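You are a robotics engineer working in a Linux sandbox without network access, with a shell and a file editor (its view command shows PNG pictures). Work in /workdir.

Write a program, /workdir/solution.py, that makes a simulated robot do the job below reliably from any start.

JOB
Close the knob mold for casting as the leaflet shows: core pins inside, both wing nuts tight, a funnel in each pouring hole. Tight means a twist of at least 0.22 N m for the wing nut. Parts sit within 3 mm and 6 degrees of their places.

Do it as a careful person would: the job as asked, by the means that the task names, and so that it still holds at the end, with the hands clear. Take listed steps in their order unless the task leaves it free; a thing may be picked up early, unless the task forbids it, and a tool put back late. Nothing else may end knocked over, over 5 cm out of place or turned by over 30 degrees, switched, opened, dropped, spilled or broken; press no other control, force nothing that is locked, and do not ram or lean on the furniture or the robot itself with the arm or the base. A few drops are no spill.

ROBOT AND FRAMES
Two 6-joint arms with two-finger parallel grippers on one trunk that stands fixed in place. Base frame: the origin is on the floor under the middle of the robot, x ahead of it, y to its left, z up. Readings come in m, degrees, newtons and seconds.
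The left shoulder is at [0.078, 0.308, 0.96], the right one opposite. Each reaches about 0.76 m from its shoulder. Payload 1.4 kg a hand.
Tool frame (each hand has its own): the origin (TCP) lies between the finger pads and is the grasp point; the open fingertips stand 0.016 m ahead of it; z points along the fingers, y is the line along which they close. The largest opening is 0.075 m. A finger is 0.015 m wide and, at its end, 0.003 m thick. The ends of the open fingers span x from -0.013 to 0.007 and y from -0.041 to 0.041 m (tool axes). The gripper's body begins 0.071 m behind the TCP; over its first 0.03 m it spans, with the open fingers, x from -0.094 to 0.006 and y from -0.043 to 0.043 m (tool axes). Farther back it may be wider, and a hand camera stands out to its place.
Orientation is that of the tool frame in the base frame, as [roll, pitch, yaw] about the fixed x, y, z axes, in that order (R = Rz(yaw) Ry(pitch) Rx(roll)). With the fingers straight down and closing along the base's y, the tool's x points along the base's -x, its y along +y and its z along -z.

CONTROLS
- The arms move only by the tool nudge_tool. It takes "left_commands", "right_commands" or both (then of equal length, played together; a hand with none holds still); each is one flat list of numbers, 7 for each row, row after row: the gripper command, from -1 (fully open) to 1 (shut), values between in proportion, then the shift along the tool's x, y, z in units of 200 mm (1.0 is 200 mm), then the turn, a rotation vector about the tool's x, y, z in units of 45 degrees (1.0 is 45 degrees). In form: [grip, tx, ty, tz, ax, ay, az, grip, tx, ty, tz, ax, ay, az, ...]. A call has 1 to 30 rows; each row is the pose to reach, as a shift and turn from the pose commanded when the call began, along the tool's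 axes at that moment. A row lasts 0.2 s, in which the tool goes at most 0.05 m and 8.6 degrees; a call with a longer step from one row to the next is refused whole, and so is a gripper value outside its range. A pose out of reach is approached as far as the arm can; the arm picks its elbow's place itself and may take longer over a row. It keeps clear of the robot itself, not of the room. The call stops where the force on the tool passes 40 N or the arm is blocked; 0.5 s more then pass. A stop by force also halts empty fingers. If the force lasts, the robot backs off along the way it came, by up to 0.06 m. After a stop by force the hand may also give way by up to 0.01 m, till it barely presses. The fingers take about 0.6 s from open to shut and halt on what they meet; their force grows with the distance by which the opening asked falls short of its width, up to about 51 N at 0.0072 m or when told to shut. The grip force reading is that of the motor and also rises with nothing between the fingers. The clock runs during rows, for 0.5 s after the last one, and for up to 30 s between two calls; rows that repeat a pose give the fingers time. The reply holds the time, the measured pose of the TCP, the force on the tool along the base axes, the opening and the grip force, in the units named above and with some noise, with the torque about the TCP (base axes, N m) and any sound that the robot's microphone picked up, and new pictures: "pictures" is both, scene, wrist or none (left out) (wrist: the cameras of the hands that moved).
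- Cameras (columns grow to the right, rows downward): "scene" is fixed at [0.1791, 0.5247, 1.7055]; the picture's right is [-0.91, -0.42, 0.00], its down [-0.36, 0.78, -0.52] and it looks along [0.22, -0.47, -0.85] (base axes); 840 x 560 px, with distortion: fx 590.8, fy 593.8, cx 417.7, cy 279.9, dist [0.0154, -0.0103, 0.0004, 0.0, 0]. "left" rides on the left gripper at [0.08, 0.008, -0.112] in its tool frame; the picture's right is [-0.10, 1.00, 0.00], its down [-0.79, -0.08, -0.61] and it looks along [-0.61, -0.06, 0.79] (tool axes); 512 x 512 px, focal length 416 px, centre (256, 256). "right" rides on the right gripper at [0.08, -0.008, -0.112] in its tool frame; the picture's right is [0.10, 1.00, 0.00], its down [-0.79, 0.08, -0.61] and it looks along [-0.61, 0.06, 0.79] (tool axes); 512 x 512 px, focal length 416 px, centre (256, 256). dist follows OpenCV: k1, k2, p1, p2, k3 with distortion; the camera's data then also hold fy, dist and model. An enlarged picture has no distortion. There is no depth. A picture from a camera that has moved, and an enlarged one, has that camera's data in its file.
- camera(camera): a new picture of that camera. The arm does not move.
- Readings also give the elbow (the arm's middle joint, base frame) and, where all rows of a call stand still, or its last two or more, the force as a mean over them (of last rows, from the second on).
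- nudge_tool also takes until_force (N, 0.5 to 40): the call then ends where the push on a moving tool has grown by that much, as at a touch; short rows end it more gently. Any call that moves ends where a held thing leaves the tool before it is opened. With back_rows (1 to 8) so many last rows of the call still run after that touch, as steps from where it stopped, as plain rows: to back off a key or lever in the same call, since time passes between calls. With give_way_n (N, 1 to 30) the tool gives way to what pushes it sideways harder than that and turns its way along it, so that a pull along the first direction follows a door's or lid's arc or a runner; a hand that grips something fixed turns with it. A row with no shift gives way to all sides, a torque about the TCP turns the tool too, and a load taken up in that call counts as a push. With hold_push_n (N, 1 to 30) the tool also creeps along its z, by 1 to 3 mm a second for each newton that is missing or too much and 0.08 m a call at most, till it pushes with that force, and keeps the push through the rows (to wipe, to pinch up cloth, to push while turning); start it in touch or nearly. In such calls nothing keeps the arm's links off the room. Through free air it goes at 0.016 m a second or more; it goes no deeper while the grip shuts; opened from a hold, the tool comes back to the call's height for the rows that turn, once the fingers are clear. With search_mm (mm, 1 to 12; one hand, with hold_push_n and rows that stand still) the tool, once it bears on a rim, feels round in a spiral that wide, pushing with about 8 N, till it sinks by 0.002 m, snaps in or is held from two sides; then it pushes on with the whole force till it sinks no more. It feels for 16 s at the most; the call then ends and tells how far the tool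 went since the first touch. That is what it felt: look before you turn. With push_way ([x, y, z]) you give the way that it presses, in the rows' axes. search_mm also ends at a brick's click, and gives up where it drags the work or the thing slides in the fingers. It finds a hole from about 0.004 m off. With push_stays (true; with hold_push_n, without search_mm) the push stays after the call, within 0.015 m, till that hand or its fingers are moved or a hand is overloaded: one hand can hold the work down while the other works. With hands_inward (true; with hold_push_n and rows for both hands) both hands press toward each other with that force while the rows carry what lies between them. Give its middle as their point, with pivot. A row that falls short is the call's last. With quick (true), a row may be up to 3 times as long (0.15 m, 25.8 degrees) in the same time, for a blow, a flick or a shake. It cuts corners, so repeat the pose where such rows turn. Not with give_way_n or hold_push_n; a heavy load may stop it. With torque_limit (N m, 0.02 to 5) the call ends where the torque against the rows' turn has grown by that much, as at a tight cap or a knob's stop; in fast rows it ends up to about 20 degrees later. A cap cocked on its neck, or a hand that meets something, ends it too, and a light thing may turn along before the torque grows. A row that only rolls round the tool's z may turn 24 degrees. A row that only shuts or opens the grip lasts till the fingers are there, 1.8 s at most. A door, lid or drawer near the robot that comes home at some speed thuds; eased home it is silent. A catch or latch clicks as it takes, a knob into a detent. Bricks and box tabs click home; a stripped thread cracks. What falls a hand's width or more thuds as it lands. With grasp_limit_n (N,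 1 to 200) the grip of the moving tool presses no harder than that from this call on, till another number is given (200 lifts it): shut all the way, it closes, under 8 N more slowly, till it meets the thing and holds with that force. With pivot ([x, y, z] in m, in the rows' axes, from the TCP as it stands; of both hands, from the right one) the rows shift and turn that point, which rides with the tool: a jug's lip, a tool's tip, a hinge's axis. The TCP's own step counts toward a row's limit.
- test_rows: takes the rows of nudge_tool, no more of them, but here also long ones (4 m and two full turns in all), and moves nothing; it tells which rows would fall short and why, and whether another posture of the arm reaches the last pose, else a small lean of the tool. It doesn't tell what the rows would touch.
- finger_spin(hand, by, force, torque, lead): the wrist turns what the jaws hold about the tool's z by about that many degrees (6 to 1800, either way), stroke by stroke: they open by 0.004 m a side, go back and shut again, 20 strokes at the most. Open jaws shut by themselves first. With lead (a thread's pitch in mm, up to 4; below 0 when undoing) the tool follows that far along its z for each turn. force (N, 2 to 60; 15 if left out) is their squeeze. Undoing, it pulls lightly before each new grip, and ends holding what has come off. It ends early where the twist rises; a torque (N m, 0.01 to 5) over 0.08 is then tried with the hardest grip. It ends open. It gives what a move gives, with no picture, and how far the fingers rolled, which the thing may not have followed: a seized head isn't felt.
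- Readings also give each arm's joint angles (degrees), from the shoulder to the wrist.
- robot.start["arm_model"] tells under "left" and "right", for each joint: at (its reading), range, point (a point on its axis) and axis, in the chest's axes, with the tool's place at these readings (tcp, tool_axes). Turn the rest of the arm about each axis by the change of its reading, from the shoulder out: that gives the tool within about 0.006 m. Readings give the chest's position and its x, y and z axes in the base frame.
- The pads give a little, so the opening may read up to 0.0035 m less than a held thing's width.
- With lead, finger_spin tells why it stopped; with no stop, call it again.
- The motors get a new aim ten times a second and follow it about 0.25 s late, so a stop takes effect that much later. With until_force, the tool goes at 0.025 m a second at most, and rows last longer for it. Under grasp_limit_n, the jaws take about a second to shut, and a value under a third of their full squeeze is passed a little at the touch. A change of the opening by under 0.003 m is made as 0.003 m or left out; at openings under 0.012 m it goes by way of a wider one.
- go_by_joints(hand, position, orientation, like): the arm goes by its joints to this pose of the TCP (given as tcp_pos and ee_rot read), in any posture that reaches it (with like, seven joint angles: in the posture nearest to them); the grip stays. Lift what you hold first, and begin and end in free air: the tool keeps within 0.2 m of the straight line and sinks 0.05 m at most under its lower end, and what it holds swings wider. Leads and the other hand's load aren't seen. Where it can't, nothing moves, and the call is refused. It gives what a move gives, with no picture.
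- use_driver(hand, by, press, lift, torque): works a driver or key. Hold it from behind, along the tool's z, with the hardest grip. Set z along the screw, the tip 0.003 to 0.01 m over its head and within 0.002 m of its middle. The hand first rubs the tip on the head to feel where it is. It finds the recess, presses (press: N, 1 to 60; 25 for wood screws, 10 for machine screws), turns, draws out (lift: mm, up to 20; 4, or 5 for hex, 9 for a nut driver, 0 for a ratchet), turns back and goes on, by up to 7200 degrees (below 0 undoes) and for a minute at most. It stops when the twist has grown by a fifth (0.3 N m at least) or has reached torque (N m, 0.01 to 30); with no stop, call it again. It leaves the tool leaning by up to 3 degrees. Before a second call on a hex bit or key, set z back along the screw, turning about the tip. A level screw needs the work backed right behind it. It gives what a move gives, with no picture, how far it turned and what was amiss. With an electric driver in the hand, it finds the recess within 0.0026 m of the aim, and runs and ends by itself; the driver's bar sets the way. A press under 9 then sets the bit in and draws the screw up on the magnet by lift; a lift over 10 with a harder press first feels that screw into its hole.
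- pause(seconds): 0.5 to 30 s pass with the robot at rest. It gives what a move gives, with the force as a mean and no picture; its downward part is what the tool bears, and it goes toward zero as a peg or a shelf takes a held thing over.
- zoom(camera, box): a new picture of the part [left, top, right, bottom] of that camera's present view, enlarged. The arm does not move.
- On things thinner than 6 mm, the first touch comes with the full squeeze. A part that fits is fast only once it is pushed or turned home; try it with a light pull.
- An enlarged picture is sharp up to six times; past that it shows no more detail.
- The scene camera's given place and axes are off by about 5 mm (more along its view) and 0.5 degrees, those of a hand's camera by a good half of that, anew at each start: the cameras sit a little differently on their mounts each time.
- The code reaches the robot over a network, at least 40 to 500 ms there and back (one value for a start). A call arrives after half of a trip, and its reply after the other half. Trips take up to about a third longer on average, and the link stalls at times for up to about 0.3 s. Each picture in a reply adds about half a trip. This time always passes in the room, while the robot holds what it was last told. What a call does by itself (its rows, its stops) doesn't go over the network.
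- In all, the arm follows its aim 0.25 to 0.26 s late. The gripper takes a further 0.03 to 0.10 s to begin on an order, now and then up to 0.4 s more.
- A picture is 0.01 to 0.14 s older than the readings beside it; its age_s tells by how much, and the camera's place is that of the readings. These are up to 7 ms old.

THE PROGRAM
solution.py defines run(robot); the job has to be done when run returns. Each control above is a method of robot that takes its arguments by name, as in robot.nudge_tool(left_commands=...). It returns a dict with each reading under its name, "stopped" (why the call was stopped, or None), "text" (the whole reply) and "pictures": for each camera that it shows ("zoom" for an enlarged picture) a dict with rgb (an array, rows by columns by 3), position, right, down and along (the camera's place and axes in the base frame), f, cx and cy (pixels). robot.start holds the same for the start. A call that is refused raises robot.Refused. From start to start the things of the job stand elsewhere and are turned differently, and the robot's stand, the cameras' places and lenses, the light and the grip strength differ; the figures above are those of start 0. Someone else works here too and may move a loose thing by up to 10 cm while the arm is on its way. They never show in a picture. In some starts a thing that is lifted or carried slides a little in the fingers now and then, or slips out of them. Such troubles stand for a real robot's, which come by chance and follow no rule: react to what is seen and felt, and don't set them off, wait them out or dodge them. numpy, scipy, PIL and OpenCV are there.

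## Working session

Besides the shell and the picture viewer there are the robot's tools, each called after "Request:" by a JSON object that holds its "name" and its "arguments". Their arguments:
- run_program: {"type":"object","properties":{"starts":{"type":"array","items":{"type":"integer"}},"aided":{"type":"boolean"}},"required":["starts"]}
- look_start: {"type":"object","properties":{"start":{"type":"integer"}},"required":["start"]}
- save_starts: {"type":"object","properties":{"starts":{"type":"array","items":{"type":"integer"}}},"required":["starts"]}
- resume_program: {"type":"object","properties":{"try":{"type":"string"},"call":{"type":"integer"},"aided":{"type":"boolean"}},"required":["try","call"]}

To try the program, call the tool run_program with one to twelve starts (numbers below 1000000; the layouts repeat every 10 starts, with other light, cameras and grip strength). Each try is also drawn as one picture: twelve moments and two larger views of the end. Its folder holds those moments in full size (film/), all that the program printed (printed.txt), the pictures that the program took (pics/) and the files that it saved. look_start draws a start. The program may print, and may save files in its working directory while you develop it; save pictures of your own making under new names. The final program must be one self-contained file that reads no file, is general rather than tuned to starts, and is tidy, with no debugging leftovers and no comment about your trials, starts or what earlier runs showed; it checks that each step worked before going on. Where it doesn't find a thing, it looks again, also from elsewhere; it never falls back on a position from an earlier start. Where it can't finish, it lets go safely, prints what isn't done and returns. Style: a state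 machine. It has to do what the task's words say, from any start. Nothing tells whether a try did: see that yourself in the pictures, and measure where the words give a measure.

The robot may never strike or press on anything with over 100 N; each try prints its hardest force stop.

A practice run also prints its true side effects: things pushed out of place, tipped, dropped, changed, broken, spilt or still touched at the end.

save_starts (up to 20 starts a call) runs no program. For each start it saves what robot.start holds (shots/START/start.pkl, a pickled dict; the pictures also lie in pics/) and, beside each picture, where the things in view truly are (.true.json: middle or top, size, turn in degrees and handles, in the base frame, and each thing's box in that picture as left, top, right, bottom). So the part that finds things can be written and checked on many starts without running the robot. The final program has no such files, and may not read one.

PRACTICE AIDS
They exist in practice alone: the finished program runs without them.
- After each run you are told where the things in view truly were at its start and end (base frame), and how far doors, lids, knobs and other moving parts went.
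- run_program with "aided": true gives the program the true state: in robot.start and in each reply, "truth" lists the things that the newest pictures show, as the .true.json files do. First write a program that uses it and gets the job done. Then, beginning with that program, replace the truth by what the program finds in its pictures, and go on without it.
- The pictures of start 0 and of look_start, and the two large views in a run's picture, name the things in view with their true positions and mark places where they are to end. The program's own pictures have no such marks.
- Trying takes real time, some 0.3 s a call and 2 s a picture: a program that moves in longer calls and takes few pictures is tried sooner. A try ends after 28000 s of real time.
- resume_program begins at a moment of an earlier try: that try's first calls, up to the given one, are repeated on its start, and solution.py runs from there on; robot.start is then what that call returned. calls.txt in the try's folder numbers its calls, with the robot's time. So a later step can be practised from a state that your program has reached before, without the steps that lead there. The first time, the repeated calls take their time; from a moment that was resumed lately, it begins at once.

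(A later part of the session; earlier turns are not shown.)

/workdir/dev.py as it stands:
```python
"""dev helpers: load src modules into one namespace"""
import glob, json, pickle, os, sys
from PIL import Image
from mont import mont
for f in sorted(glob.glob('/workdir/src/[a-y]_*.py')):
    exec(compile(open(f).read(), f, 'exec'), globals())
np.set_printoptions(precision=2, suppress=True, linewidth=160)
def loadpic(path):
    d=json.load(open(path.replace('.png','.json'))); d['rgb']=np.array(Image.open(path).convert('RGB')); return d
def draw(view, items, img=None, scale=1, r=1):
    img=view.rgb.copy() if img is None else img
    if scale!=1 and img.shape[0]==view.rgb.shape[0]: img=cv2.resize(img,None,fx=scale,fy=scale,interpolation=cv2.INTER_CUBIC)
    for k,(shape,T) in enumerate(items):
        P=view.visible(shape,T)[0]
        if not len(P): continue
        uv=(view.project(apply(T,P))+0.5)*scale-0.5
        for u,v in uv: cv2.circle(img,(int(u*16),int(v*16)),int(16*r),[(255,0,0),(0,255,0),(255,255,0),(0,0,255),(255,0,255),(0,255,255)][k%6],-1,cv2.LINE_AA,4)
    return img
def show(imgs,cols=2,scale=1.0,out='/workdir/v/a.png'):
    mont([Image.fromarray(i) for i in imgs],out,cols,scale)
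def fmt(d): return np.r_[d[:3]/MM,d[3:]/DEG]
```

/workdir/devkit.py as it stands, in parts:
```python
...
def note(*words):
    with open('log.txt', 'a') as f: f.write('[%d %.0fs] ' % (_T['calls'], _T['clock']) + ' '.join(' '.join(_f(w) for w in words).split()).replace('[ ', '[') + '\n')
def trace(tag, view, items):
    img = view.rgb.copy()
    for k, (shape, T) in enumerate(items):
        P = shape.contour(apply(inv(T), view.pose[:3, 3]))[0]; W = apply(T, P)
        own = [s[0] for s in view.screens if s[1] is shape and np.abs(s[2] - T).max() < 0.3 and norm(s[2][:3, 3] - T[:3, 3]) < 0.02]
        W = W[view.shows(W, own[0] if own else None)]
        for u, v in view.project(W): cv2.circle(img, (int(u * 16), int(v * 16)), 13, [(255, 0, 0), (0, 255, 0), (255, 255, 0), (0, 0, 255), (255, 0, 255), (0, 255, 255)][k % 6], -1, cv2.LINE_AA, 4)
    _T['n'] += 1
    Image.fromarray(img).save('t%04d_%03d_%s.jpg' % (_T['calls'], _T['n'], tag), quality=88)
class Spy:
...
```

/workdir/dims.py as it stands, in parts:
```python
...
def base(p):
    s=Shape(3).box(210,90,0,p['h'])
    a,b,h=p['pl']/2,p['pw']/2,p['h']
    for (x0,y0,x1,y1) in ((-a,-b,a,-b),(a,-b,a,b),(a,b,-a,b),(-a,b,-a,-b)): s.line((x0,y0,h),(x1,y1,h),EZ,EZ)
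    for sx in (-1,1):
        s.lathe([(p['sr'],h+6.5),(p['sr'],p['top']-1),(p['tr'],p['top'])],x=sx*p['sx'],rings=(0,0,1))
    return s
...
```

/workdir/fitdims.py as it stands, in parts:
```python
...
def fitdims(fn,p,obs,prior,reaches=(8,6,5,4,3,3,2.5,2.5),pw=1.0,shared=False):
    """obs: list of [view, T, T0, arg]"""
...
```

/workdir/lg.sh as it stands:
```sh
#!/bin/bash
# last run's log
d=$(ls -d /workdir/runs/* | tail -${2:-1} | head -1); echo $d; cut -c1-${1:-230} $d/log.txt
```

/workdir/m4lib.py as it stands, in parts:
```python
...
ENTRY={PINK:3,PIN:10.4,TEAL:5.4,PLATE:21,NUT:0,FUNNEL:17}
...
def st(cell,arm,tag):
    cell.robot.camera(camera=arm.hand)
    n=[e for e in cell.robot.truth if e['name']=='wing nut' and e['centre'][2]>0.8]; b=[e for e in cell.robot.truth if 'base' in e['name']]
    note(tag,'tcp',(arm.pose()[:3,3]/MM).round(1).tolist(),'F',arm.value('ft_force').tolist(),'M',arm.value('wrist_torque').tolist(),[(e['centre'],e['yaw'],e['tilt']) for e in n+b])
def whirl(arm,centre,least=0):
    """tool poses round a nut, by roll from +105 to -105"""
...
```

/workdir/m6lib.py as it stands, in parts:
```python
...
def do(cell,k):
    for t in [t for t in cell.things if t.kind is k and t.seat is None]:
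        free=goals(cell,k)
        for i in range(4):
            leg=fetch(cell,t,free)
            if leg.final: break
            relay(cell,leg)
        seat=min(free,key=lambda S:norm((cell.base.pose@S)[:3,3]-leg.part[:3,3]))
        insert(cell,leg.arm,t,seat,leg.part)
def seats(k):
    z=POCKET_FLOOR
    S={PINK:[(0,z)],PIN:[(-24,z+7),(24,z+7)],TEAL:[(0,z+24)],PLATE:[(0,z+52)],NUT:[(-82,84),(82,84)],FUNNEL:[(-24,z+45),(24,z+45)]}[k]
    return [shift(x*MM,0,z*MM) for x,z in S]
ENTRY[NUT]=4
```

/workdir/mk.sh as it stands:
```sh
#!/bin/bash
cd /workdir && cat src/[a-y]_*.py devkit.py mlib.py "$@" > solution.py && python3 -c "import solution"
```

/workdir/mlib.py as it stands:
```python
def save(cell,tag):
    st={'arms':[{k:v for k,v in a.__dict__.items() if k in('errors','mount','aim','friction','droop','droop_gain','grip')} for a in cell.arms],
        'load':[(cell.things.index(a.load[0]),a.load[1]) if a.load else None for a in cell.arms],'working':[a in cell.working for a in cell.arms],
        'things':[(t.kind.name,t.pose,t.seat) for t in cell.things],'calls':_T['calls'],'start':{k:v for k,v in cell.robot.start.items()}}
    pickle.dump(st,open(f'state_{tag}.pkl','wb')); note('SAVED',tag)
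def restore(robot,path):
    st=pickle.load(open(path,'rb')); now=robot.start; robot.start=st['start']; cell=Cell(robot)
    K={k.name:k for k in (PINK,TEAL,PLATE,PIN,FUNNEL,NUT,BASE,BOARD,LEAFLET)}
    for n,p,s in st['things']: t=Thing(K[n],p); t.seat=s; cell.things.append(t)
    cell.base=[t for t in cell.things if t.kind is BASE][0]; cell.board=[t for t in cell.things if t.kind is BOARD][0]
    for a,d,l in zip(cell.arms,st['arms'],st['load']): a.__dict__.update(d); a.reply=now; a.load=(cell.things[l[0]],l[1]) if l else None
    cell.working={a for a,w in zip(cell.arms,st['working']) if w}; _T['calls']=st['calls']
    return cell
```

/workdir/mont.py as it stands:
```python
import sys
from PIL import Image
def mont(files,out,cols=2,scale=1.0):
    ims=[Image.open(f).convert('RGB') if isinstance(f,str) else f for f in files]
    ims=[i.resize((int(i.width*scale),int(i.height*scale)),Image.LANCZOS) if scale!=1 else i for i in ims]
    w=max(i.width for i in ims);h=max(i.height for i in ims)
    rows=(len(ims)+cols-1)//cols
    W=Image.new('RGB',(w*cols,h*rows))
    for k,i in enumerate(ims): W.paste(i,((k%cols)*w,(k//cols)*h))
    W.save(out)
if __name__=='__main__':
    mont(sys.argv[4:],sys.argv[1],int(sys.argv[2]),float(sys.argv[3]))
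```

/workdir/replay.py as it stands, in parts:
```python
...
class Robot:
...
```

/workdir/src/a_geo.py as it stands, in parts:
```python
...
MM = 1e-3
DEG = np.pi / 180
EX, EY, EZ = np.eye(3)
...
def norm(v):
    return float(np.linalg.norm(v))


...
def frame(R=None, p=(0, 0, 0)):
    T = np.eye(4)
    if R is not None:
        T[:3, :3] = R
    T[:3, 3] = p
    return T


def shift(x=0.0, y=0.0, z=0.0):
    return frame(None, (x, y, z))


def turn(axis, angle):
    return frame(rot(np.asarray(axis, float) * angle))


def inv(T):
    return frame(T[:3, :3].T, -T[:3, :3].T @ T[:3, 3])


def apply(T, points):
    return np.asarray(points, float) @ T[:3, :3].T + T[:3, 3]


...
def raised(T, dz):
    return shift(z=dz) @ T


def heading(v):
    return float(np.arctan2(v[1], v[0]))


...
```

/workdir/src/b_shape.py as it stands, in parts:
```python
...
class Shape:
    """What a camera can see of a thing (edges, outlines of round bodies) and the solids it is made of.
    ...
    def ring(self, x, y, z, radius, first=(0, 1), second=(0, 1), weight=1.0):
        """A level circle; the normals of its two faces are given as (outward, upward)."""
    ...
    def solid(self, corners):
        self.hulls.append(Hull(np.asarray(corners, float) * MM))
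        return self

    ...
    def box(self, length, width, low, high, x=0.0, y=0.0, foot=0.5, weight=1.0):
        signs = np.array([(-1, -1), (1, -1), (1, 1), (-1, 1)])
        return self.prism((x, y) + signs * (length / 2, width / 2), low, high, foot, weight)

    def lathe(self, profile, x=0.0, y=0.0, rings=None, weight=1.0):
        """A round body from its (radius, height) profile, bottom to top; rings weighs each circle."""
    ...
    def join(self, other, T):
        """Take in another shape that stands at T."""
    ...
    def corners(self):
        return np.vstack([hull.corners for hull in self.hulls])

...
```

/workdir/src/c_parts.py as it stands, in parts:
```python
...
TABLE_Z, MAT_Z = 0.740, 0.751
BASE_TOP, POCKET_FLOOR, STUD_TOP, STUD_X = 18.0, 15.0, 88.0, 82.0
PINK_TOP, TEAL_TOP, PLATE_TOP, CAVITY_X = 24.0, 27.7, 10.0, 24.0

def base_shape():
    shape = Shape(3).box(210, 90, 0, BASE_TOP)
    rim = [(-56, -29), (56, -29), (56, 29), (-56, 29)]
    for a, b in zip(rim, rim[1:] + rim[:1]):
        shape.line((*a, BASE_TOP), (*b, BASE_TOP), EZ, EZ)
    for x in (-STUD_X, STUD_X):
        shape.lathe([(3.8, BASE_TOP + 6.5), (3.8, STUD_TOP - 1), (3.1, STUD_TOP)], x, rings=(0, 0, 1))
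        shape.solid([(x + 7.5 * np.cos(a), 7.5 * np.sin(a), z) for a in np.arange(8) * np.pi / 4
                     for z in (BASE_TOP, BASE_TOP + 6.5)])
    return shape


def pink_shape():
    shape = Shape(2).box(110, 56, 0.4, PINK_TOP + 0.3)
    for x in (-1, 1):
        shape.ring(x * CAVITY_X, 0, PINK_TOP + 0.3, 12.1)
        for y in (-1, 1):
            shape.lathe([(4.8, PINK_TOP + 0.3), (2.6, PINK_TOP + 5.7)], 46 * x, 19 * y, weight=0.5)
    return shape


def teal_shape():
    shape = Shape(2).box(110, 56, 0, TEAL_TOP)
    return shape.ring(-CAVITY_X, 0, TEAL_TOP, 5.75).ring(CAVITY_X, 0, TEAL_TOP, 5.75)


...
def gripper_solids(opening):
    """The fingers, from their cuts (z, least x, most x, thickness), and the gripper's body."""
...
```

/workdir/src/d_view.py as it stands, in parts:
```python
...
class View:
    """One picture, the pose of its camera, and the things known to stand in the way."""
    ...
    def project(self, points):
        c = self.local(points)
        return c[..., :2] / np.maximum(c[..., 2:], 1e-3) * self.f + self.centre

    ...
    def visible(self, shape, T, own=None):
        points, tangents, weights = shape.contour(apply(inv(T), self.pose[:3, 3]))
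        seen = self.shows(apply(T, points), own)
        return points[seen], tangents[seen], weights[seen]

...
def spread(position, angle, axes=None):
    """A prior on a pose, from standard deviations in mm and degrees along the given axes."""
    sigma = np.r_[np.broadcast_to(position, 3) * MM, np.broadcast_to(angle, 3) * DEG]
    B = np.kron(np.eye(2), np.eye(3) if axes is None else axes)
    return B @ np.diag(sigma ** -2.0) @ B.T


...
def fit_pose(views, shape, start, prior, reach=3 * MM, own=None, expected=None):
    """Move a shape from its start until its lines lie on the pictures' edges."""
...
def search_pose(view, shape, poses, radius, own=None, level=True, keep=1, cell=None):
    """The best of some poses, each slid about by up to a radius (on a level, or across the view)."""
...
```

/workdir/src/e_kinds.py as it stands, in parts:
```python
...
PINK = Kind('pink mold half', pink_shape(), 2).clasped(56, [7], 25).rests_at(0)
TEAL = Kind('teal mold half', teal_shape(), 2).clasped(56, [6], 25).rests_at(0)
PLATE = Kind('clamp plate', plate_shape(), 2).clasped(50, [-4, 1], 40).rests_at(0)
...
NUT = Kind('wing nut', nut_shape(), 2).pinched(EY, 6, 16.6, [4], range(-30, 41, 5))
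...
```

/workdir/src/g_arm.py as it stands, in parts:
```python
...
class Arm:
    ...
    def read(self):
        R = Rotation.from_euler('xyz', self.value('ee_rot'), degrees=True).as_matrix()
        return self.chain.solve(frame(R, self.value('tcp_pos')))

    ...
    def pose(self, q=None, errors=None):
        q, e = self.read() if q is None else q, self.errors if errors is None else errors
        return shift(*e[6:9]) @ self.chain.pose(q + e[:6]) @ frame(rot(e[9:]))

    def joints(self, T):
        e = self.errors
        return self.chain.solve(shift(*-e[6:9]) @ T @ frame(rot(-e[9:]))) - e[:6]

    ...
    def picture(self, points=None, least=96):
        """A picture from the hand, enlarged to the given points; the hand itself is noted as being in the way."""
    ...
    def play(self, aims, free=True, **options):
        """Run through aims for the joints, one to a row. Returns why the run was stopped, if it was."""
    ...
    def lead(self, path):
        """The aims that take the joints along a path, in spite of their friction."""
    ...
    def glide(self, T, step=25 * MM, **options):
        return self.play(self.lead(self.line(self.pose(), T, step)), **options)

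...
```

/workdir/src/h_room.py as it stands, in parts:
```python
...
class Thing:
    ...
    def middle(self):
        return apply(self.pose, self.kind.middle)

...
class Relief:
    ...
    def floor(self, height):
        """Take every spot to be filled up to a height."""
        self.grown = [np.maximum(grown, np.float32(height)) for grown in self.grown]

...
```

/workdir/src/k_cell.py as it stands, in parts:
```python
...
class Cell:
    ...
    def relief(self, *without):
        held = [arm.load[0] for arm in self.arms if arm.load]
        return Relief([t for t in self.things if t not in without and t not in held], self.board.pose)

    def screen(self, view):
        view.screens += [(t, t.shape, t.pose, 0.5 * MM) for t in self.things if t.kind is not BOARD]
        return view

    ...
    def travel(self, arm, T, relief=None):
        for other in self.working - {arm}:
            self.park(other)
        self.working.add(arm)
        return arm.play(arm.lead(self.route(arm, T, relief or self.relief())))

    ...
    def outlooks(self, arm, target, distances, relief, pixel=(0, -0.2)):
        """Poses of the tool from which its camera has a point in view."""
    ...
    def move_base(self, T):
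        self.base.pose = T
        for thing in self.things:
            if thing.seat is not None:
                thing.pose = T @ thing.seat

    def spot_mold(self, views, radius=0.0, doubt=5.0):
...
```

```bash
cd /workdir && ./lg.sh 250
```

```text
/workdir/runs/022_start27
[32 0s] ===== pink mold half left 0 True w 0.056 lean take 0 put 0 part tilt 0
[34 109s] spot pink mold half 0.989 465 [-4.5 1.8 -2.2 0.4 0.6 0.2]
[38 115s] closed 0.053 53.1 [-0.1 0.3 0.1 0.1 -0.3 0. ]
[40 116s] load 0.953 429 [0.7 -0.2 -0.8 -0.1 0.1 0.2]
[43 126s] mold 0.99 102 [0.5 -1.3 0.4 -0.5 -0. -0.2]
[46 131s] mold 0.98 98 [-0.9 -0.6 0.9 0. -0. 0.1]
[46 131s] hover [-0.8 1.5 4.7 0. 0.2 -0.3]
[48 134s] mold 0.957 117 [-0.5 0.3 -0.6 0. -0. -0. ]
[48 134s] hover [0.2 0.1 5.9 -0.2 -0.1 -0.1]
[49 137s] down [-0.2 0.4 -2.4 0. 0.1 -0.1] [1.7, 0.1, 2.8]
[50 138s] seat [0.2 -0.2 -2.8 -0.1 -0.1 0.1] [0.0, 0.5, 3.4]
[51 138s] mold 0.969 65 [-0.7 -0.1 -0.5 -0.2 -0. 0.1]
[51 138s] seen [0.1 0.5 -2.2 -0.1 0. 0. ] [[375.0, 86.0, 781.0, -90.0, 0]]
[55 142s] PLACED pink mold half 0.98 [0. 0.6 -2.3 0.1 -0. 0.1] [[375.0, 86.0, 780.0, -90.0, 0]] [[375.0, 85.0, 795.0, -90.0, 0]]
[55 142s] SAVED pink
[55 142s] ===== core pin left 0.7 True w 0.012 lean take 0 put 0.623 part tilt 0.623
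[57 149s] spot core pin 0.84 145 [-2.5 3.8 -2.4 0.2 0.2 0. ]
[60 153s] closed 0.0105 54.4 [-0.2 -1.2 0.5 -0.1 0.2 -0.3]
[62 154s] load 0.907 63 [-1. -0.5 1.8 0.7 0.6 -0. ]
[66 161s] mold 0.882 688 [0.5 0.7 -2.9 0.5 0.1 -0. ]
[69 165s] hover [-1.2 1.4 13.4 0.4 0.2 -0.2]
[72 169s] hover [-0. -0.4 13.8 -0. 0.2 0.1]
[73 172s] down [0.7 0. 7.1 -0. -0.2 -0. ] [0.2, 1.0, 2.7]
[74 174s] seat [0.6 0.1 0.1 -0. -0. 0.1] [0.9, -0.2, 5.4]
[76 174s] seen [0.4 -0. 1.3 -0.1 0.2 0.1] [[375.0, 85.0, 780.0, -90.0, 0], [376.0, 109.0, 789.0, -90.0, 1], [242.0, 130.0, 766.0, -57.0, 0]]
[80 178s] mold 0.91 597 [0.2 1.2 2.8 0.6 0.1 -0. ]
[81 178s] PLACED core pin 0.922 [0. 0.4 1.5 0.2 0.4 0. ] [[375.0, 86.0, 780.0, -90.0, 0], [376.0, 109.0, 789.0, -91.0, 0], [242.0, 130.0, 766.0, -57.0, 0]] [[375.0, 85.0, 795.0, -90.0, 0]]
[81 178s] ===== core pin left 0.7 True w 0.012 lean take 0 put 0.516 part tilt 0.516
[83 183s] spot core pin 0.977 146 [-0.9 -1.4 0.5 -0.2 0.1 0. ]
[87 188s] closed 0.0105 53.8 [0.9 0.5 -0. -0. -0. 0.3]
[89 189s] load 0.811 62 [0.6 -0.2 1.5 -0.2 0.5 0. ]
[93 195s] mold 0.837 701 [0.4 -1.9 -2. -1.1 0.1 0.1]
[96 199s] hover [0.1 -0.9 12.5 0.4 0.2 0. ]
[99 203s] hover [0.7 0.3 14.2 0. 0. 0. ]
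[100 206s] down [0.3 -0. 5.3 -0.1 -0. 0. ] [-0.6, 0.8, 0.8]
[101 207s] seat [0.4 -0.2 0.3 -0.1 0.1 0. ] [0.7, 0.6, 6.2]
[103 207s] load 0.773 44 [0.9 0. -0.7 -0.1 0.8 0. ]
[103 207s] seen [-0.8 0.3 2.1 0.1 1. 0. ] [[375.0, 86.0, 780.0, -90.0, 0], [376.0, 109.0, 789.0, -91.0, 0], [376.0, 62.0, 789.0, -90.0, 2]]
[107 216s] mold 0.836 518 [1.5 1.1 2.4 -0.3 -0.9 -0.7]
[108 216s] mold 0.727 197 [-0.1 0.1 -0.5 0.1 0. -0. ]
[108 216s] PLACED core pin 0.949 [0.1 0.1 1.6 0.2 0.7 0. ] [[376.0, 86.0, 780.0, -91.0, 0], [376.0, 110.0, 789.0, -89.0, 0], [375.0, 62.0, 789.0, -93.0, 0]] [[375.0, 85.0, 795.0, -91.0, 0]]
[108 216s] SAVED core
[108 216s] ===== teal mold half left 0.00173 True w 0.056 lean take 0 put 1.46 part tilt 1.46
[110 223s] spot teal mold half 1 235 [-1.6 4.6 -4.1 0.3 -0.1 -0.2]
[113 228s] closed 0.053 52.6 [-0.5 0.3 -0.3 -0.1 0. 0.1]
[118 237s] mold 0.816 413 [1.8 -0.9 -1.1 0.4 -1.4 -0.2]
[121 242s] mold 0.819 118 [-1. 0.2 -0.2 -0.1 0.1 0.5]
[121 242s] hover [0.7 1.5 8.6 0. -0. -0.4]
[123 245s] mold 0.857 115 [0.2 0. 0.1 -0.1 0. -0. ]
[123 245s] hover [0.3 0.4 8.4 0.3 0.2 0.1]
[124 248s] down [0.7 1.7 6.8 0.2 0.1 -0. ] [0.1, -1.0, 4.5]
[125 251s] wiggled [1.2 1. 6.5 0.5 -0.1 0.2] [1.4, -0.7, 2.8]
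[131 260s] mold 0.817 108 [-1.4 0.3 -0.4 0.1 0.1 0.4]
[131 260s] hover [-0.1 -0.4 7.9 -0.1 0.2 -0.6]
[132 263s] down [-0.2 -0.3 2.7 0.1 0.2 -0. ] [-1.2, 1.9, 1.2]
[133 264s] seat [-0.7 -0.3 1.5 0.1 0.1 0. ] [-0.3, -0.5, 4.4]
[134 268s] pushed [-1.1 0.7 2. 0.2 0.2 0.2] [1.4, -1.0, 6.8]
[135 268s] mold 0.858 81 [0.6 0.7 -0.2 0. 0.2 0.2]
[135 268s] seen [-0.2 -0. 2.1 0.5 0. 0. ] [[375.0, 86.0, 804.0, -90.0, 2]]
[139 272s] mold 0.982 230 [-1. 0.8 4.5 -0.4 1.4 -0.3]
[139 272s] PLACED teal mold half 1 [1. 0.1 -1.6 0.1 0.5 0.2] [[376.0, 86.0, 804.0, -90.0, 0]] [[375.0, 85.0, 795.0, -91.0, 0]]
[139 272s] SAVED teal
[139 272s] ===== clamp plate right 2.12 True w 0.05 lean take 20 put 18.9 part tilt 1.09
[143 287s] spot clamp plate 0.995 184 [-2.5 -0.5 5.5 -0.1 0.2 0.2]
[147 292s] closed 0.049 53.9 [3. -0.1 -0.1 0.1 -0.6 0.1]
[152 300s] mold 1 138 [-0.5 4.3 -1.1 1.4 0.5 -0.1]
[155 305s] mold 0 0 [0. 0. 0. 0. 0. 0.]
[155 305s] hover [0.4 -0.6 25.4 -0.2 -0.2 -0.2]
[157 308s] mold 1 38 [-0.2 0. -0. -0. -0. 0.2]
[157 308s] hover [-0.2 0.3 23.9 0. 0. 0.1]
[158 311s] down [0. 0.6 17.1 0. 0.1 -0.2] [2.5, 0.7, 1.6]
[159 312s] seat [-0.3 1.4 4.3 0.2 0. -0. ] [-1.4, 0.1, 0.8]
[160 312s] mold 0.925 67 [-0.1 -0.7 -0.3 -0.1 -0.4 0.1]
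[160 312s] seen [-0. 0.8 4.8 0.5 0. -0.1] [[375.0, 87.0, 828.0, -91.0, 1]]
[164 316s] mold 0.935 170 [1.2 -3.9 2.2 -0.2 -0.2 -0.1]
[164 316s] PLACED clamp plate 1 [2.7 0.3 -1.8 0. -0.1 -0.1] [[375.0, 86.0, 823.0, -91.0, 0]] [[375.0, 85.0, 795.0, -91.0, 0]]
[164 316s] SAVED clamp
```

```bash
cd /workdir && ls runs/022_start27/t*.jpg | xargs -n1 basename | tr '\n' ' '; python3 - <<'E'
import glob
from PIL import Image
from mont import mont
d='runs/022_start27/'
fs=[glob.glob(d+p)[0] for p in ('t0055*placed.jpg','t0081*placed.jpg','t0118*aside.jpg','t0139*placed.jpg','t0152*aside.jpg','t0164*placed.jpg')]
mont([Image.open(f) for f in fs],'v/a.png',3,1.0)
E
```

```text
t0034_001_spot.jpg t0040_002_load.jpg t0043_003_aside.jpg t0046_004_look.jpg t0048_005_look.jpg t0051_006_look.jpg t0055_007_placed.jpg t0057_008_spot.jpg t0062_009_load.jpg t0066_010_aside.jpg t0069_011_look.jpg t0072_012_look.jpg t0076_013_look.jpg t0081_014_placed.jpg t0083_015_spot.jpg t0089_016_load.jpg t0093_017_aside.jpg t0096_018_look.jpg t0099_019_look.jpg t0103_020_look.jpg t0108_021_placed.jpg t0110_022_spot.jpg t0115_023_load.jpg t0118_024_aside.jpg t0121_025_look.jpg t0123_026_look.jpg t0128_027_aside.jpg t0131_028_look.jpg t0135_029_look.jpg t0139_030_placed.jpg t0143_031_spot.jpg t0149_032_load.jpg t0152_033_aside.jpg t0155_034_look.jpg t0157_035_look.jpg t0160_036_look.jpg t0164_037_placed.jpg 
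```

View /workdir/v/a.png

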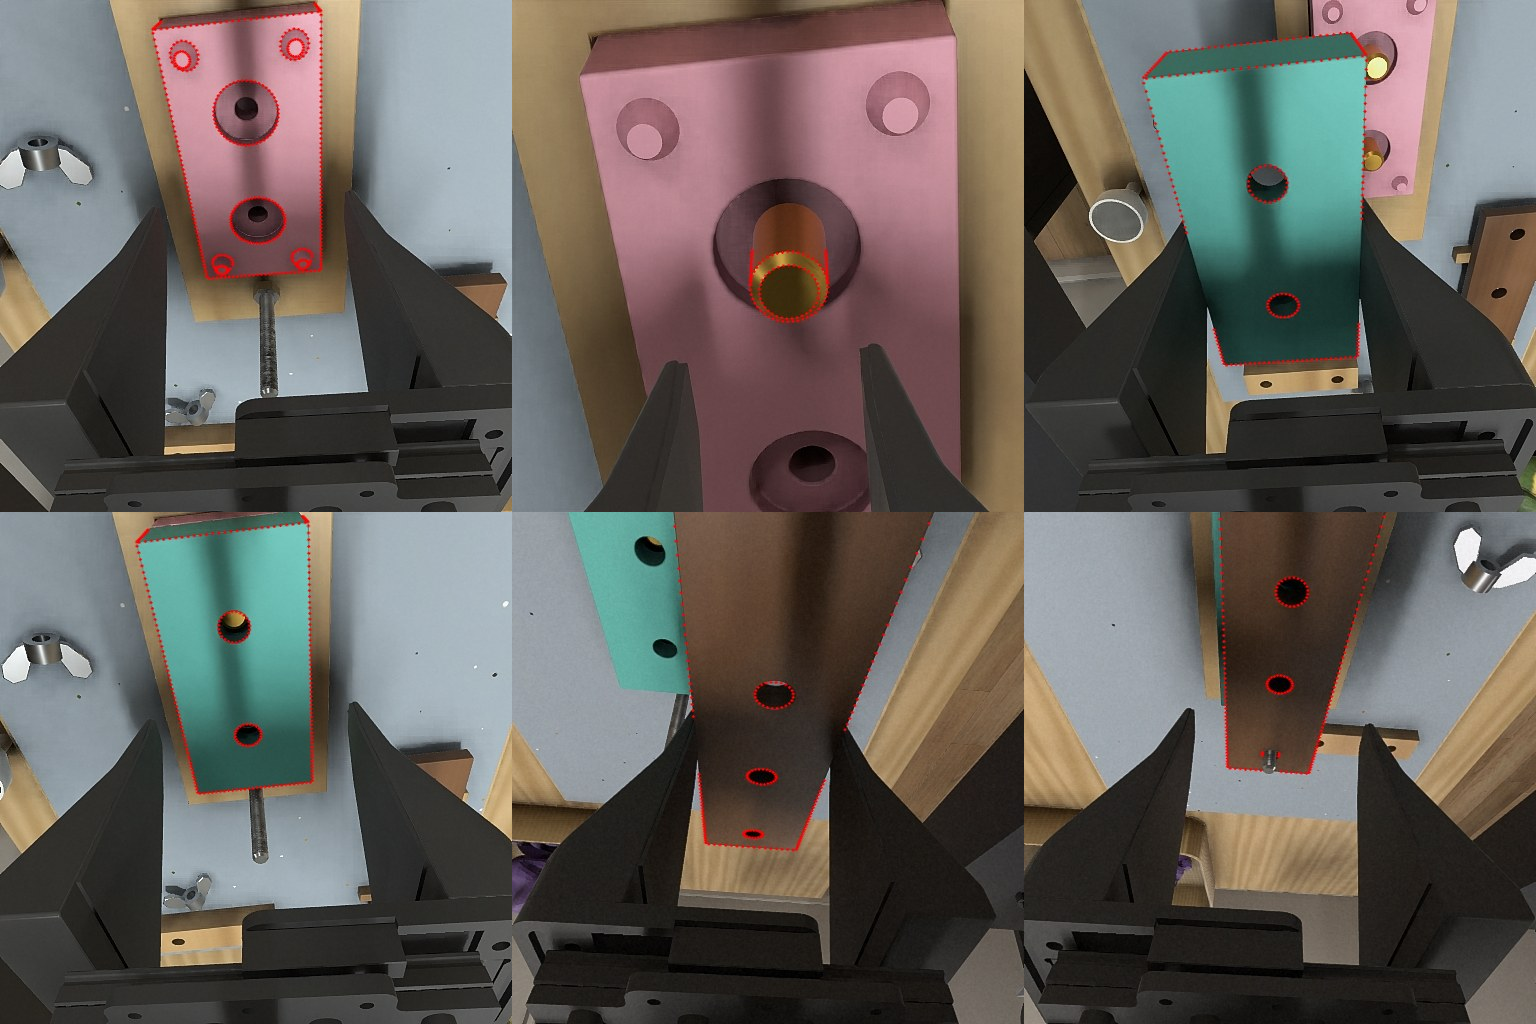

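```bash
cd /workdir && cat > m7.py <<'E'
def run(robot):
    robot=Spy(robot); cell=restore(robot,'/workdir/runs/022_start27/state_core.pkl')
    arm=cell.arms[0]; rel=cell.relief(); rel.floor(0.84); out=[]
    poses=cell.outlooks(arm,cell.base.middle()-(0,0,0.02),(0.27,),rel,pixel=(0,-0.25))
    d=(poses@arm.mount)[:,:3,2]; apart=np.full(len(poses),np.inf); c=d[:,2].argmax()
    for i in range(9):
        apart=np.minimum(apart,np.linalg.norm(d-d[c],axis=1)); cell.travel(arm,poses[c],rel)
        v=arm.picture(); cell.spot_mold([v],0.012); out.append((v.rgb,v.pose,v.f,v.centre,arm.pose(),cell.base.pose)); c=apart.argmax()
    pickle.dump((out,[(t.kind.name,t.seat) for t in cell.things if t.seat is not None]),open('views.pkl','wb'))
E
./mk.sh m4lib.py m6lib.py m7.py
```

```text
(no output)
```

Request:
{"name": "resume_program", "arguments": {"try": "022_start27", "call": 108, "aided": true}}

```text
start 27: the program ran to its end; ended at 282 s after 22 calls; force stops 0; side effects: none; picture: runs/023_start27/film.png
truly, at the start (base frame, m): pink mold half middle [0.245, 0.315, 0.765], turned 51.0 degrees; teal mold half middle [0.507, 0.372, 0.765], turned -13.0 degrees; clamp plate middle [0.485, -0.105, 0.766], turned -90.0 degrees; core pin middle [0.417, 0.311, 0.766], turned -25.0 degrees; small funnel middle [0.387, -0.221, 0.773], turned -106.0 degrees; core pin middle [0.242, 0.13, 0.766], turned -57.0 degrees; small funnel middle [0.216, 0.028, 0.762], turned 160.0 degrees; wing nut middle [0.304, -0.131, 0.759], turned -162.0 degrees; wing nut middle [0.271, 0.084, 0.759], turned -11.0 degrees; clamp base middle [0.375, 0.085, 0.795], turned -90.0 degrees; mold project board middle [0.385, 0.085, 0.755], turned -90.0 degrees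; mold leaflet middle [0.691, -0.016, 0.873], turned -82.0 degrees; green t-shirt middle [0.565, -0.424, 0.775], its own corners (two of the hem, then the upper outer ends) [[0.522, -0.424, 0.745], [0.565, -0.44, 0.745], [0.614, -0.504, 0.745], [0.554, -0.318, 0.747]], the middle of its top edge [0.616, -0.399, 0.745], 20% lying open
truly, at the end (base frame, m): pink mold half middle [0.376, 0.086, 0.78], turned -91.0 degrees; teal mold half middle [0.507, 0.372, 0.765], turned -13.0 degrees; clamp plate middle [0.485, -0.105, 0.766], turned -90.0 degrees; core pin middle [0.376, 0.11, 0.789], turned -89.0 degrees; small funnel middle [0.387, -0.221, 0.773], turned -106.0 degrees; core pin middle [0.375, 0.062, 0.789], turned -93.0 degrees; small funnel middle [0.216, 0.028, 0.762], turned 160.0 degrees; wing nut middle [0.306, -0.131, 0.759], turned -162.0 degrees; wing nut middle [0.274, 0.084, 0.759], turned -11.0 degrees; clamp base middle [0.375, 0.085, 0.795], turned -91.0 degrees; mold project board middle [0.385, 0.085, 0.755], turned -90.0 degrees; green t-shirt middle [0.565, -0.424, 0.775], its own corners (two of the hem, then the upper outer ends) [[0.522, -0.424, 0.745], [0.565, -0.44, 0.745], [0.614, -0.504, 0.745], [0.554, -0.318, 0.747]], the middle of its top edge [0.616, -0.399, 0.745], 20% lying open; mold leaflet middle [0.691, -0.016, 0.873], turned -82.0 degrees; shirt basket middle [0.57, -0.42, 0.765], turned -90.0 degrees
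```

```bash
cd /workdir && cat > t.py <<'E'
from fitdims import *
out,seats=pickle.load(open('runs/023_start27/views.pkl','rb'))
obs=[]
for rgb,pose,f,c,T,B in out:
    v=View(dict(rgb=rgb,f=f[0],cx=c[0]+.5,cy=c[1]+.5),pose); v.screens.append((0,gripper_solids(0.024),T,MM)); obs.append([v,B,B,0])
def mold(p,arg):
    h=p['h']; s=Shape(2).box(210,p['W'],p['z0'],h,foot=0.5)
    for sx in (-1,1):
        s.lathe([(p['sr'],h+7),(p['sr'],p['top']-1),(p['tr'],p['top'])],x=sx*p['sx'],rings=(0,0,1))
        s.solid([(sx*82 + 7.5 * np.cos(a), 7.5 * np.sin(a), z) for a in np.arange(8) * np.pi / 4 for z in (h, h + 6.5)])
    k=Shape(2).box(p['pl'],p['pw'],h,39,foot=0)
    for x in (-1,1):
        k.ring(x*p['cx'],0,39,p['cr'])
        for y in (-1,1): k.lathe([(p['k0'],39),(p['k1'],39+p['kh'])],p['kx']*x,p['ky']*y)
        k.lathe([(6,39),(6,p['pt']-1.5),(4.5,p['pt'])],x*p['cx'],rings=(0,1,1))
    return s.join(k,shift(p['dx']*MM,p['dy']*MM)@turn(EZ,p['da']*0.02))
p=dict(h=19,W=90,z0=0,sr=3.8,top=88,tr=3,sx=82,pl=110,pw=56,cx=24,cr=12,k0=4.8,k1=2.6,kh=5.4,kx=46,ky=19,pt=53,dx=0,dy=0.5,da=0)
p=fitdims(mold,p,obs,spread(10,3),reaches=(6,5,4,3,3,2.5,2.5,2.5))
print({k:round(float(v),2) for k,v in p.items()})
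sh=mold(p,0)
def crop(v,T):
    img=draw(v,[(sh,T)],scale=2,r=0.7); uv=v.project(apply(T,sh.corners()))*2; a=np.clip(uv.min(0)-20,0,None).astype(int); b=(uv.max(0)+20).astype(int)
    c=img[a[1]:b[1],a[0]:b[0]]; out=np.zeros((520,760,3),np.uint8); c=c[:520,:760]; out[:c.shape[0],:c.shape[1]]=c; return out
show([crop(o[0],o[1]) for o in obs[:4]],2,1.0)
E
python3 t.py
```

```text
{'h': 19.81, 'W': 89.73, 'z0': -1.32, 'sr': 3.83, 'top': 88.76, 'tr': 2.91, 'sx': 82.15, 'pl': 109.88, 'pw': 55.75, 'cx': 24.04, 'cr': 12.14, 'k0': 4.62, 'k1': 2.48, 'kh': 5.29, 'kx': 46.11, 'ky': 19.02, 'pt': 53.25, 'dx': -0.38, 'dy': 0.49, 'da': 0.0}
```

View /workdir/v/a.png

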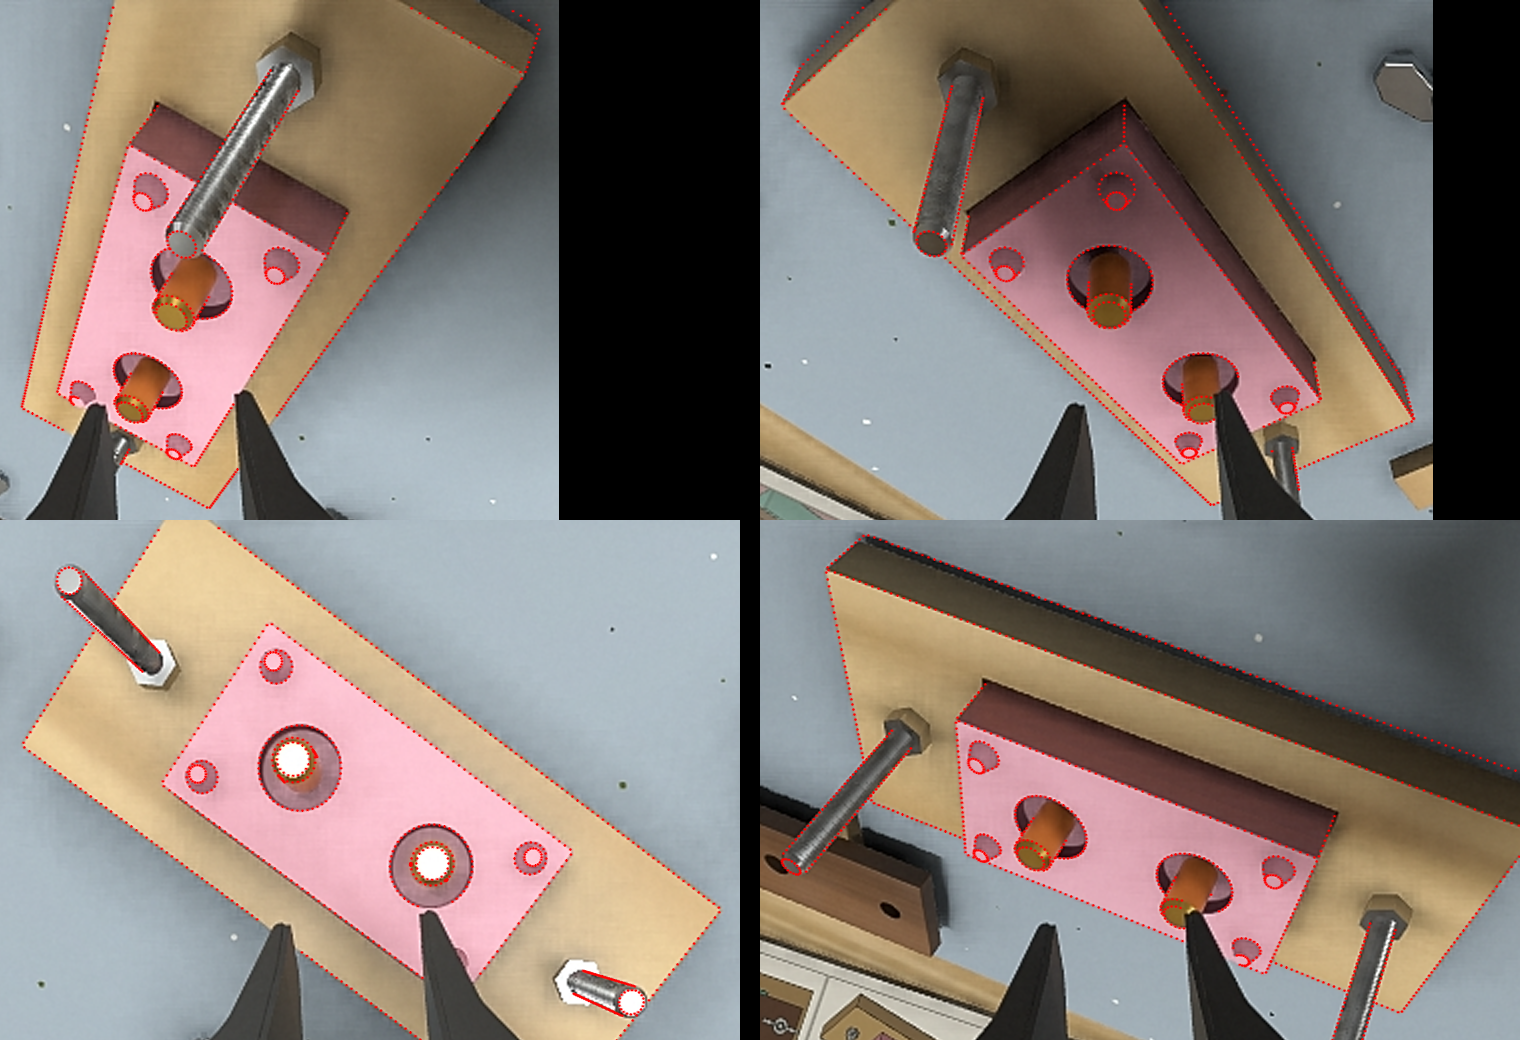

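```bash
cd /workdir && python3 - <<'E'
s=open('src/c_parts.py').read()
s=s.replace("18.0, 15.0, 88.0, 82.0","19.2, 15.0, 88.2, 82.0").replace("24.0, 27.7, 10.0, 24.0","23.6, 27.9, 10.0, 24.0")
s=s.replace("Shape(3).box(210, 90, 0, BASE_TOP)","Shape(3).box(210, 89.8, 3.5, BASE_TOP, foot=0.15)")
s=s.replace("(3.1, STUD_TOP)","(2.95, STUD_TOP)")
s=s.replace("box(110, 56, 0.4, PINK_TOP + 0.3)","box(109.9, 55.8, 0, PINK_TOP)").replace("ring(x * CAVITY_X, 0, PINK_TOP + 0.3, 12.1)","ring(x * CAVITY_X, 0, PINK_TOP, 12.1)")
s=s.replace("[(4.8, PINK_TOP + 0.3), (2.6, PINK_TOP + 5.7)]","[(4.6, PINK_TOP), (2.5, PINK_TOP + 5.3)]").replace("box(110, 56, 0, TEAL_TOP)","box(109.9, 55.8, 0, TEAL_TOP)")
open('src/c_parts.py','w').write(s)
s=open('devkit.py').read()
a=s.index("        P = shape.contour"); b=s.index("        for u, v in view.project(W)")
s=s[:a]+"        keep = view.screens; view.screens = [s for s in keep if not isinstance(s[0], Thing)]\n        W = apply(T, view.visible(shape, T)[0]); view.screens = keep\n"+s[b:]
open('devkit.py','w').write(s)
s=open('m6lib.py').read()
s=s.replace("PIN:[(-24,z+7),(24,z+7)],TEAL:[(0,z+24)],PLATE:[(0,z+52)]","PIN:[(-24,z+7.8),(24,z+7.8)],TEAL:[(0,z+23.7)],PLATE:[(0,z+51.7)]").replace("ENTRY[NUT]=4","ENTRY[NUT]=4; ENTRY[PINK]=4")
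s=s.replace("leg.part)\ndef seats","leg.part)\n        if k is NUT: return t,leg.arm\ndef seats")
open('m6lib.py','w').write(s)
E
cat > m7.py <<'E'
def nutpose(cell,arm,t):
    v=cell.screen(arm.picture()); cell.spot_mold([v],0.006); 
    z=cell.screen(arm.picture(t.corners(12*MM)))
    c=search_pose(z,NUT.shape,[t.pose@turn(EZ,a*DEG) for a in range(0,180,10)],3*MM,t,keep=2)
    f=max((fit_pose([z],NUT.shape,T,spread((0.5,0.5,3),(1,1,8)),2*MM,t,frame(T[:3,:3],t.pose[:3,3])) for _,T in c),key=lambda f:f.support)
    D=inv(cell.base.pose)@f.pose; note('nut',f.support,(D[:3,3]/MM).round(1).tolist(),heading(f.pose[:3,0])/DEG); trace('nut',z,[(NUT.shape,f.pose),(cell.mold(),cell.base.pose)])
    t.seat=frame(turn(EZ,heading(D[:3,0]))[:3,:3],(*t.seat[:2,3],D[2,3])); t.pose=cell.base.pose@t.seat
def run(robot):
    robot=Spy(robot); cell=restore(robot,'/workdir/runs/022_start27/state_clamp.pkl')
    for t in cell.things:
        if t.kind in(PINK,TEAL,PLATE): t.seat=seats(t.kind)[0]@shift(-0.0007,0)
    cell.move_base(cell.base.pose)
    t,arm=do(cell,NUT); t.seat[:2,3]=np.sign(t.seat[0,3])*0.082,0; save(cell,'nut')
    arm.grip=1-2*0.026/0.075
    for n in range(14):
        z=max(0.084-0.000625*n,0.0767); c=(cell.base.pose@shift(t.seat[0,3],0,z+0.009))[:3,3]
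        P=whirl(arm,c)
        if n==0:
            w=heading(t.pose[:3,0]); i=[i for i in range(len(P)) if 65<((heading(P[i][:3,1])-w)/DEG)%180<125][0]; P=P[i:]; note('first',i)
            cell.travel(arm,raised(P[0],0.022))
        else: arm.play(arm.lead(arm.joints(np.array([old[-2],raised(old[-2],0.022),*raised(P[-3::-2],0.022)]))),quick=True)
        arm.glide(P[0],12*MM); save(cell,'s%d'%n)
        r=arm.play(arm.lead(arm.joints(P[1:])),free=False,quick=True,torque_limit=0.2); st(cell,arm,n); old=P
        if r: break
        if n%4==1: nutpose(cell,arm,t)
E
sed -i "s/; note('need',need.tolist(),.*$//" m4lib.py; sed -i "s/; note('SAVED',tag)/; tag[1:].isdigit() or note('SAVED',tag)/" mlib.py
./mk.sh m4lib.py m6lib.py m7.py
```

```text
(no output)
```

Request:
{"name": "resume_program", "arguments": {"try": "022_start27", "call": 164, "aided": true}}

```text
start 27: the program crashed; ended at 336 s after 4 calls; force stops 0; side effects: none; picture: runs/024_start27/film.png
truly, at the start (base frame, m): pink mold half middle [0.245, 0.315, 0.765], turned 51.0 degrees; teal mold half middle [0.507, 0.372, 0.765], turned -13.0 degrees; clamp plate middle [0.485, -0.105, 0.766], turned -90.0 degrees; core pin middle [0.417, 0.311, 0.766], turned -25.0 degrees; small funnel middle [0.387, -0.221, 0.773], turned -106.0 degrees; core pin middle [0.242, 0.13, 0.766], turned -57.0 degrees; small funnel middle [0.216, 0.028, 0.762], turned 160.0 degrees; wing nut middle [0.304, -0.131, 0.759], turned -162.0 degrees; wing nut middle [0.271, 0.084, 0.759], turned -11.0 degrees; clamp base middle [0.375, 0.085, 0.795], turned -90.0 degrees; mold project board middle [0.385, 0.085, 0.755], turned -90.0 degrees; mold leaflet middle [0.691, -0.016, 0.873],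 turned -82.0 degrees; green t-shirt middle [0.565, -0.424, 0.775], its own corners (two of the hem, then the upper outer ends) [[0.522, -0.424, 0.745], [0.565, -0.44, 0.745], [0.614, -0.504, 0.745], [0.554, -0.318, 0.747]], the middle of its top edge [0.616, -0.399, 0.745], 20% lying open
truly, at the end (base frame, m): pink mold half middle [0.376, 0.086, 0.78], turned -91.0 degrees; teal mold half middle [0.376, 0.086, 0.804], turned -90.0 degrees; clamp plate middle [0.375, 0.086, 0.823], turned -91.0 degrees; core pin middle [0.376, 0.11, 0.789], turned -89.0 degrees; small funnel middle [0.387, -0.221, 0.773], turned -106.0 degrees; core pin middle [0.375, 0.062, 0.789], turned -93.0 degrees; small funnel middle [0.216, 0.028, 0.762], turned 160.0 degrees; wing nut middle [0.306, -0.131, 0.759], turned -162.0 degrees; wing nut middle [0.274, 0.084, 0.759], turned -11.0 degrees; clamp base middle [0.375, 0.085, 0.795], turned -91.0 degrees; mold project board middle [0.385, 0.085, 0.755], turned -90.0 degrees; green t-shirt middle [0.565, -0.424, 0.775], its own corners (two of the hem, then the upper outer ends) [[0.522, -0.424, 0.745], [0.565, -0.44, 0.745], [0.614, -0.504, 0.745], [0.554, -0.318, 0.747]], the middle of its top edge [0.616, -0.399, 0.745], 20% lying open; mold leaflet middle [0.691, -0.016, 0.873], turned -82.0 degrees; shirt basket middle [0.57, -0.42, 0.765], turned -90.0 degrees
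Traceback (most recent call last):
  File "solution.py", line 1494, in run
    t,arm=do(cell,NUT); t.seat[:2,3]=np.sign(t.seat[0,3])*0.082,0; save(cell,'nut')
          ~~^^^^^^^^^^
  File "solution.py", line 1471, in do
    leg=fetch(cell,t,free)
  File "solution.py", line 1349, in fetch
    leg=plan(cell,t,free); arm=leg.arm; arm.grip=1-2*leg.grasp.opening/0.075
                               ^^^^^^^
AttributeError: 'NoneType' object has no attribute 'arm'
```

```bash
cd /workdir && ./lg.sh 200
```

```text
/workdir/runs/024_start27
[164 0s] ===== wing nut left 8.85 False w 0.044 lean take 30 put 40 part tilt 20
[168 335s] spot wing nut 0.74 262 [3.7 -5.1 1.5 51.5 -155.3 1.6]
```

```bash
cd /workdir && cat > t.py <<'E'
import replay,runpy,os,shutil,sys
import numpy as np
os.makedirs('rp/x',exist_ok=True); os.chdir('rp/x')
g=runpy.run_path('/workdir/solution.py'); g=g['run'].__globals__; g['_T']['replay']=True
old=g['plan_carry']
def pc(arms,relief,kind,grasps,source,goal,goal_costs=None):
    r=old(arms,relief,kind,grasps,source,goal)
    print('source',np.isfinite(source.costs).sum(1),'goal',np.isfinite(goal.costs).sum(1),r)
    if r is None: import pickle; pickle.dump((source.parts[0,0],),open('/workdir/dbg.pkl','wb')); print(source.parts[0,0].round(3)); sys.exit()
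    return r
g['plan_carry']=pc
g['run'](replay.Robot('/workdir/runs/024_start27',1e9))
E
python3 t.py; python3 mont.py v/a.png 1 1 runs/024_start27/t*spot.jpg
```

```text
source [20 40] goal [82 82] <<run_path>.Leg object at 0x7f0220535be0>
source [0 0] goal [82 82] None
[[ 0.91 -0.26 -0.32  0.31]
 [ 0.3  -0.11  0.95 -0.15]
 [-0.28 -0.96 -0.02  0.76]
 [ 0.    0.    0.    1.  ]]
```

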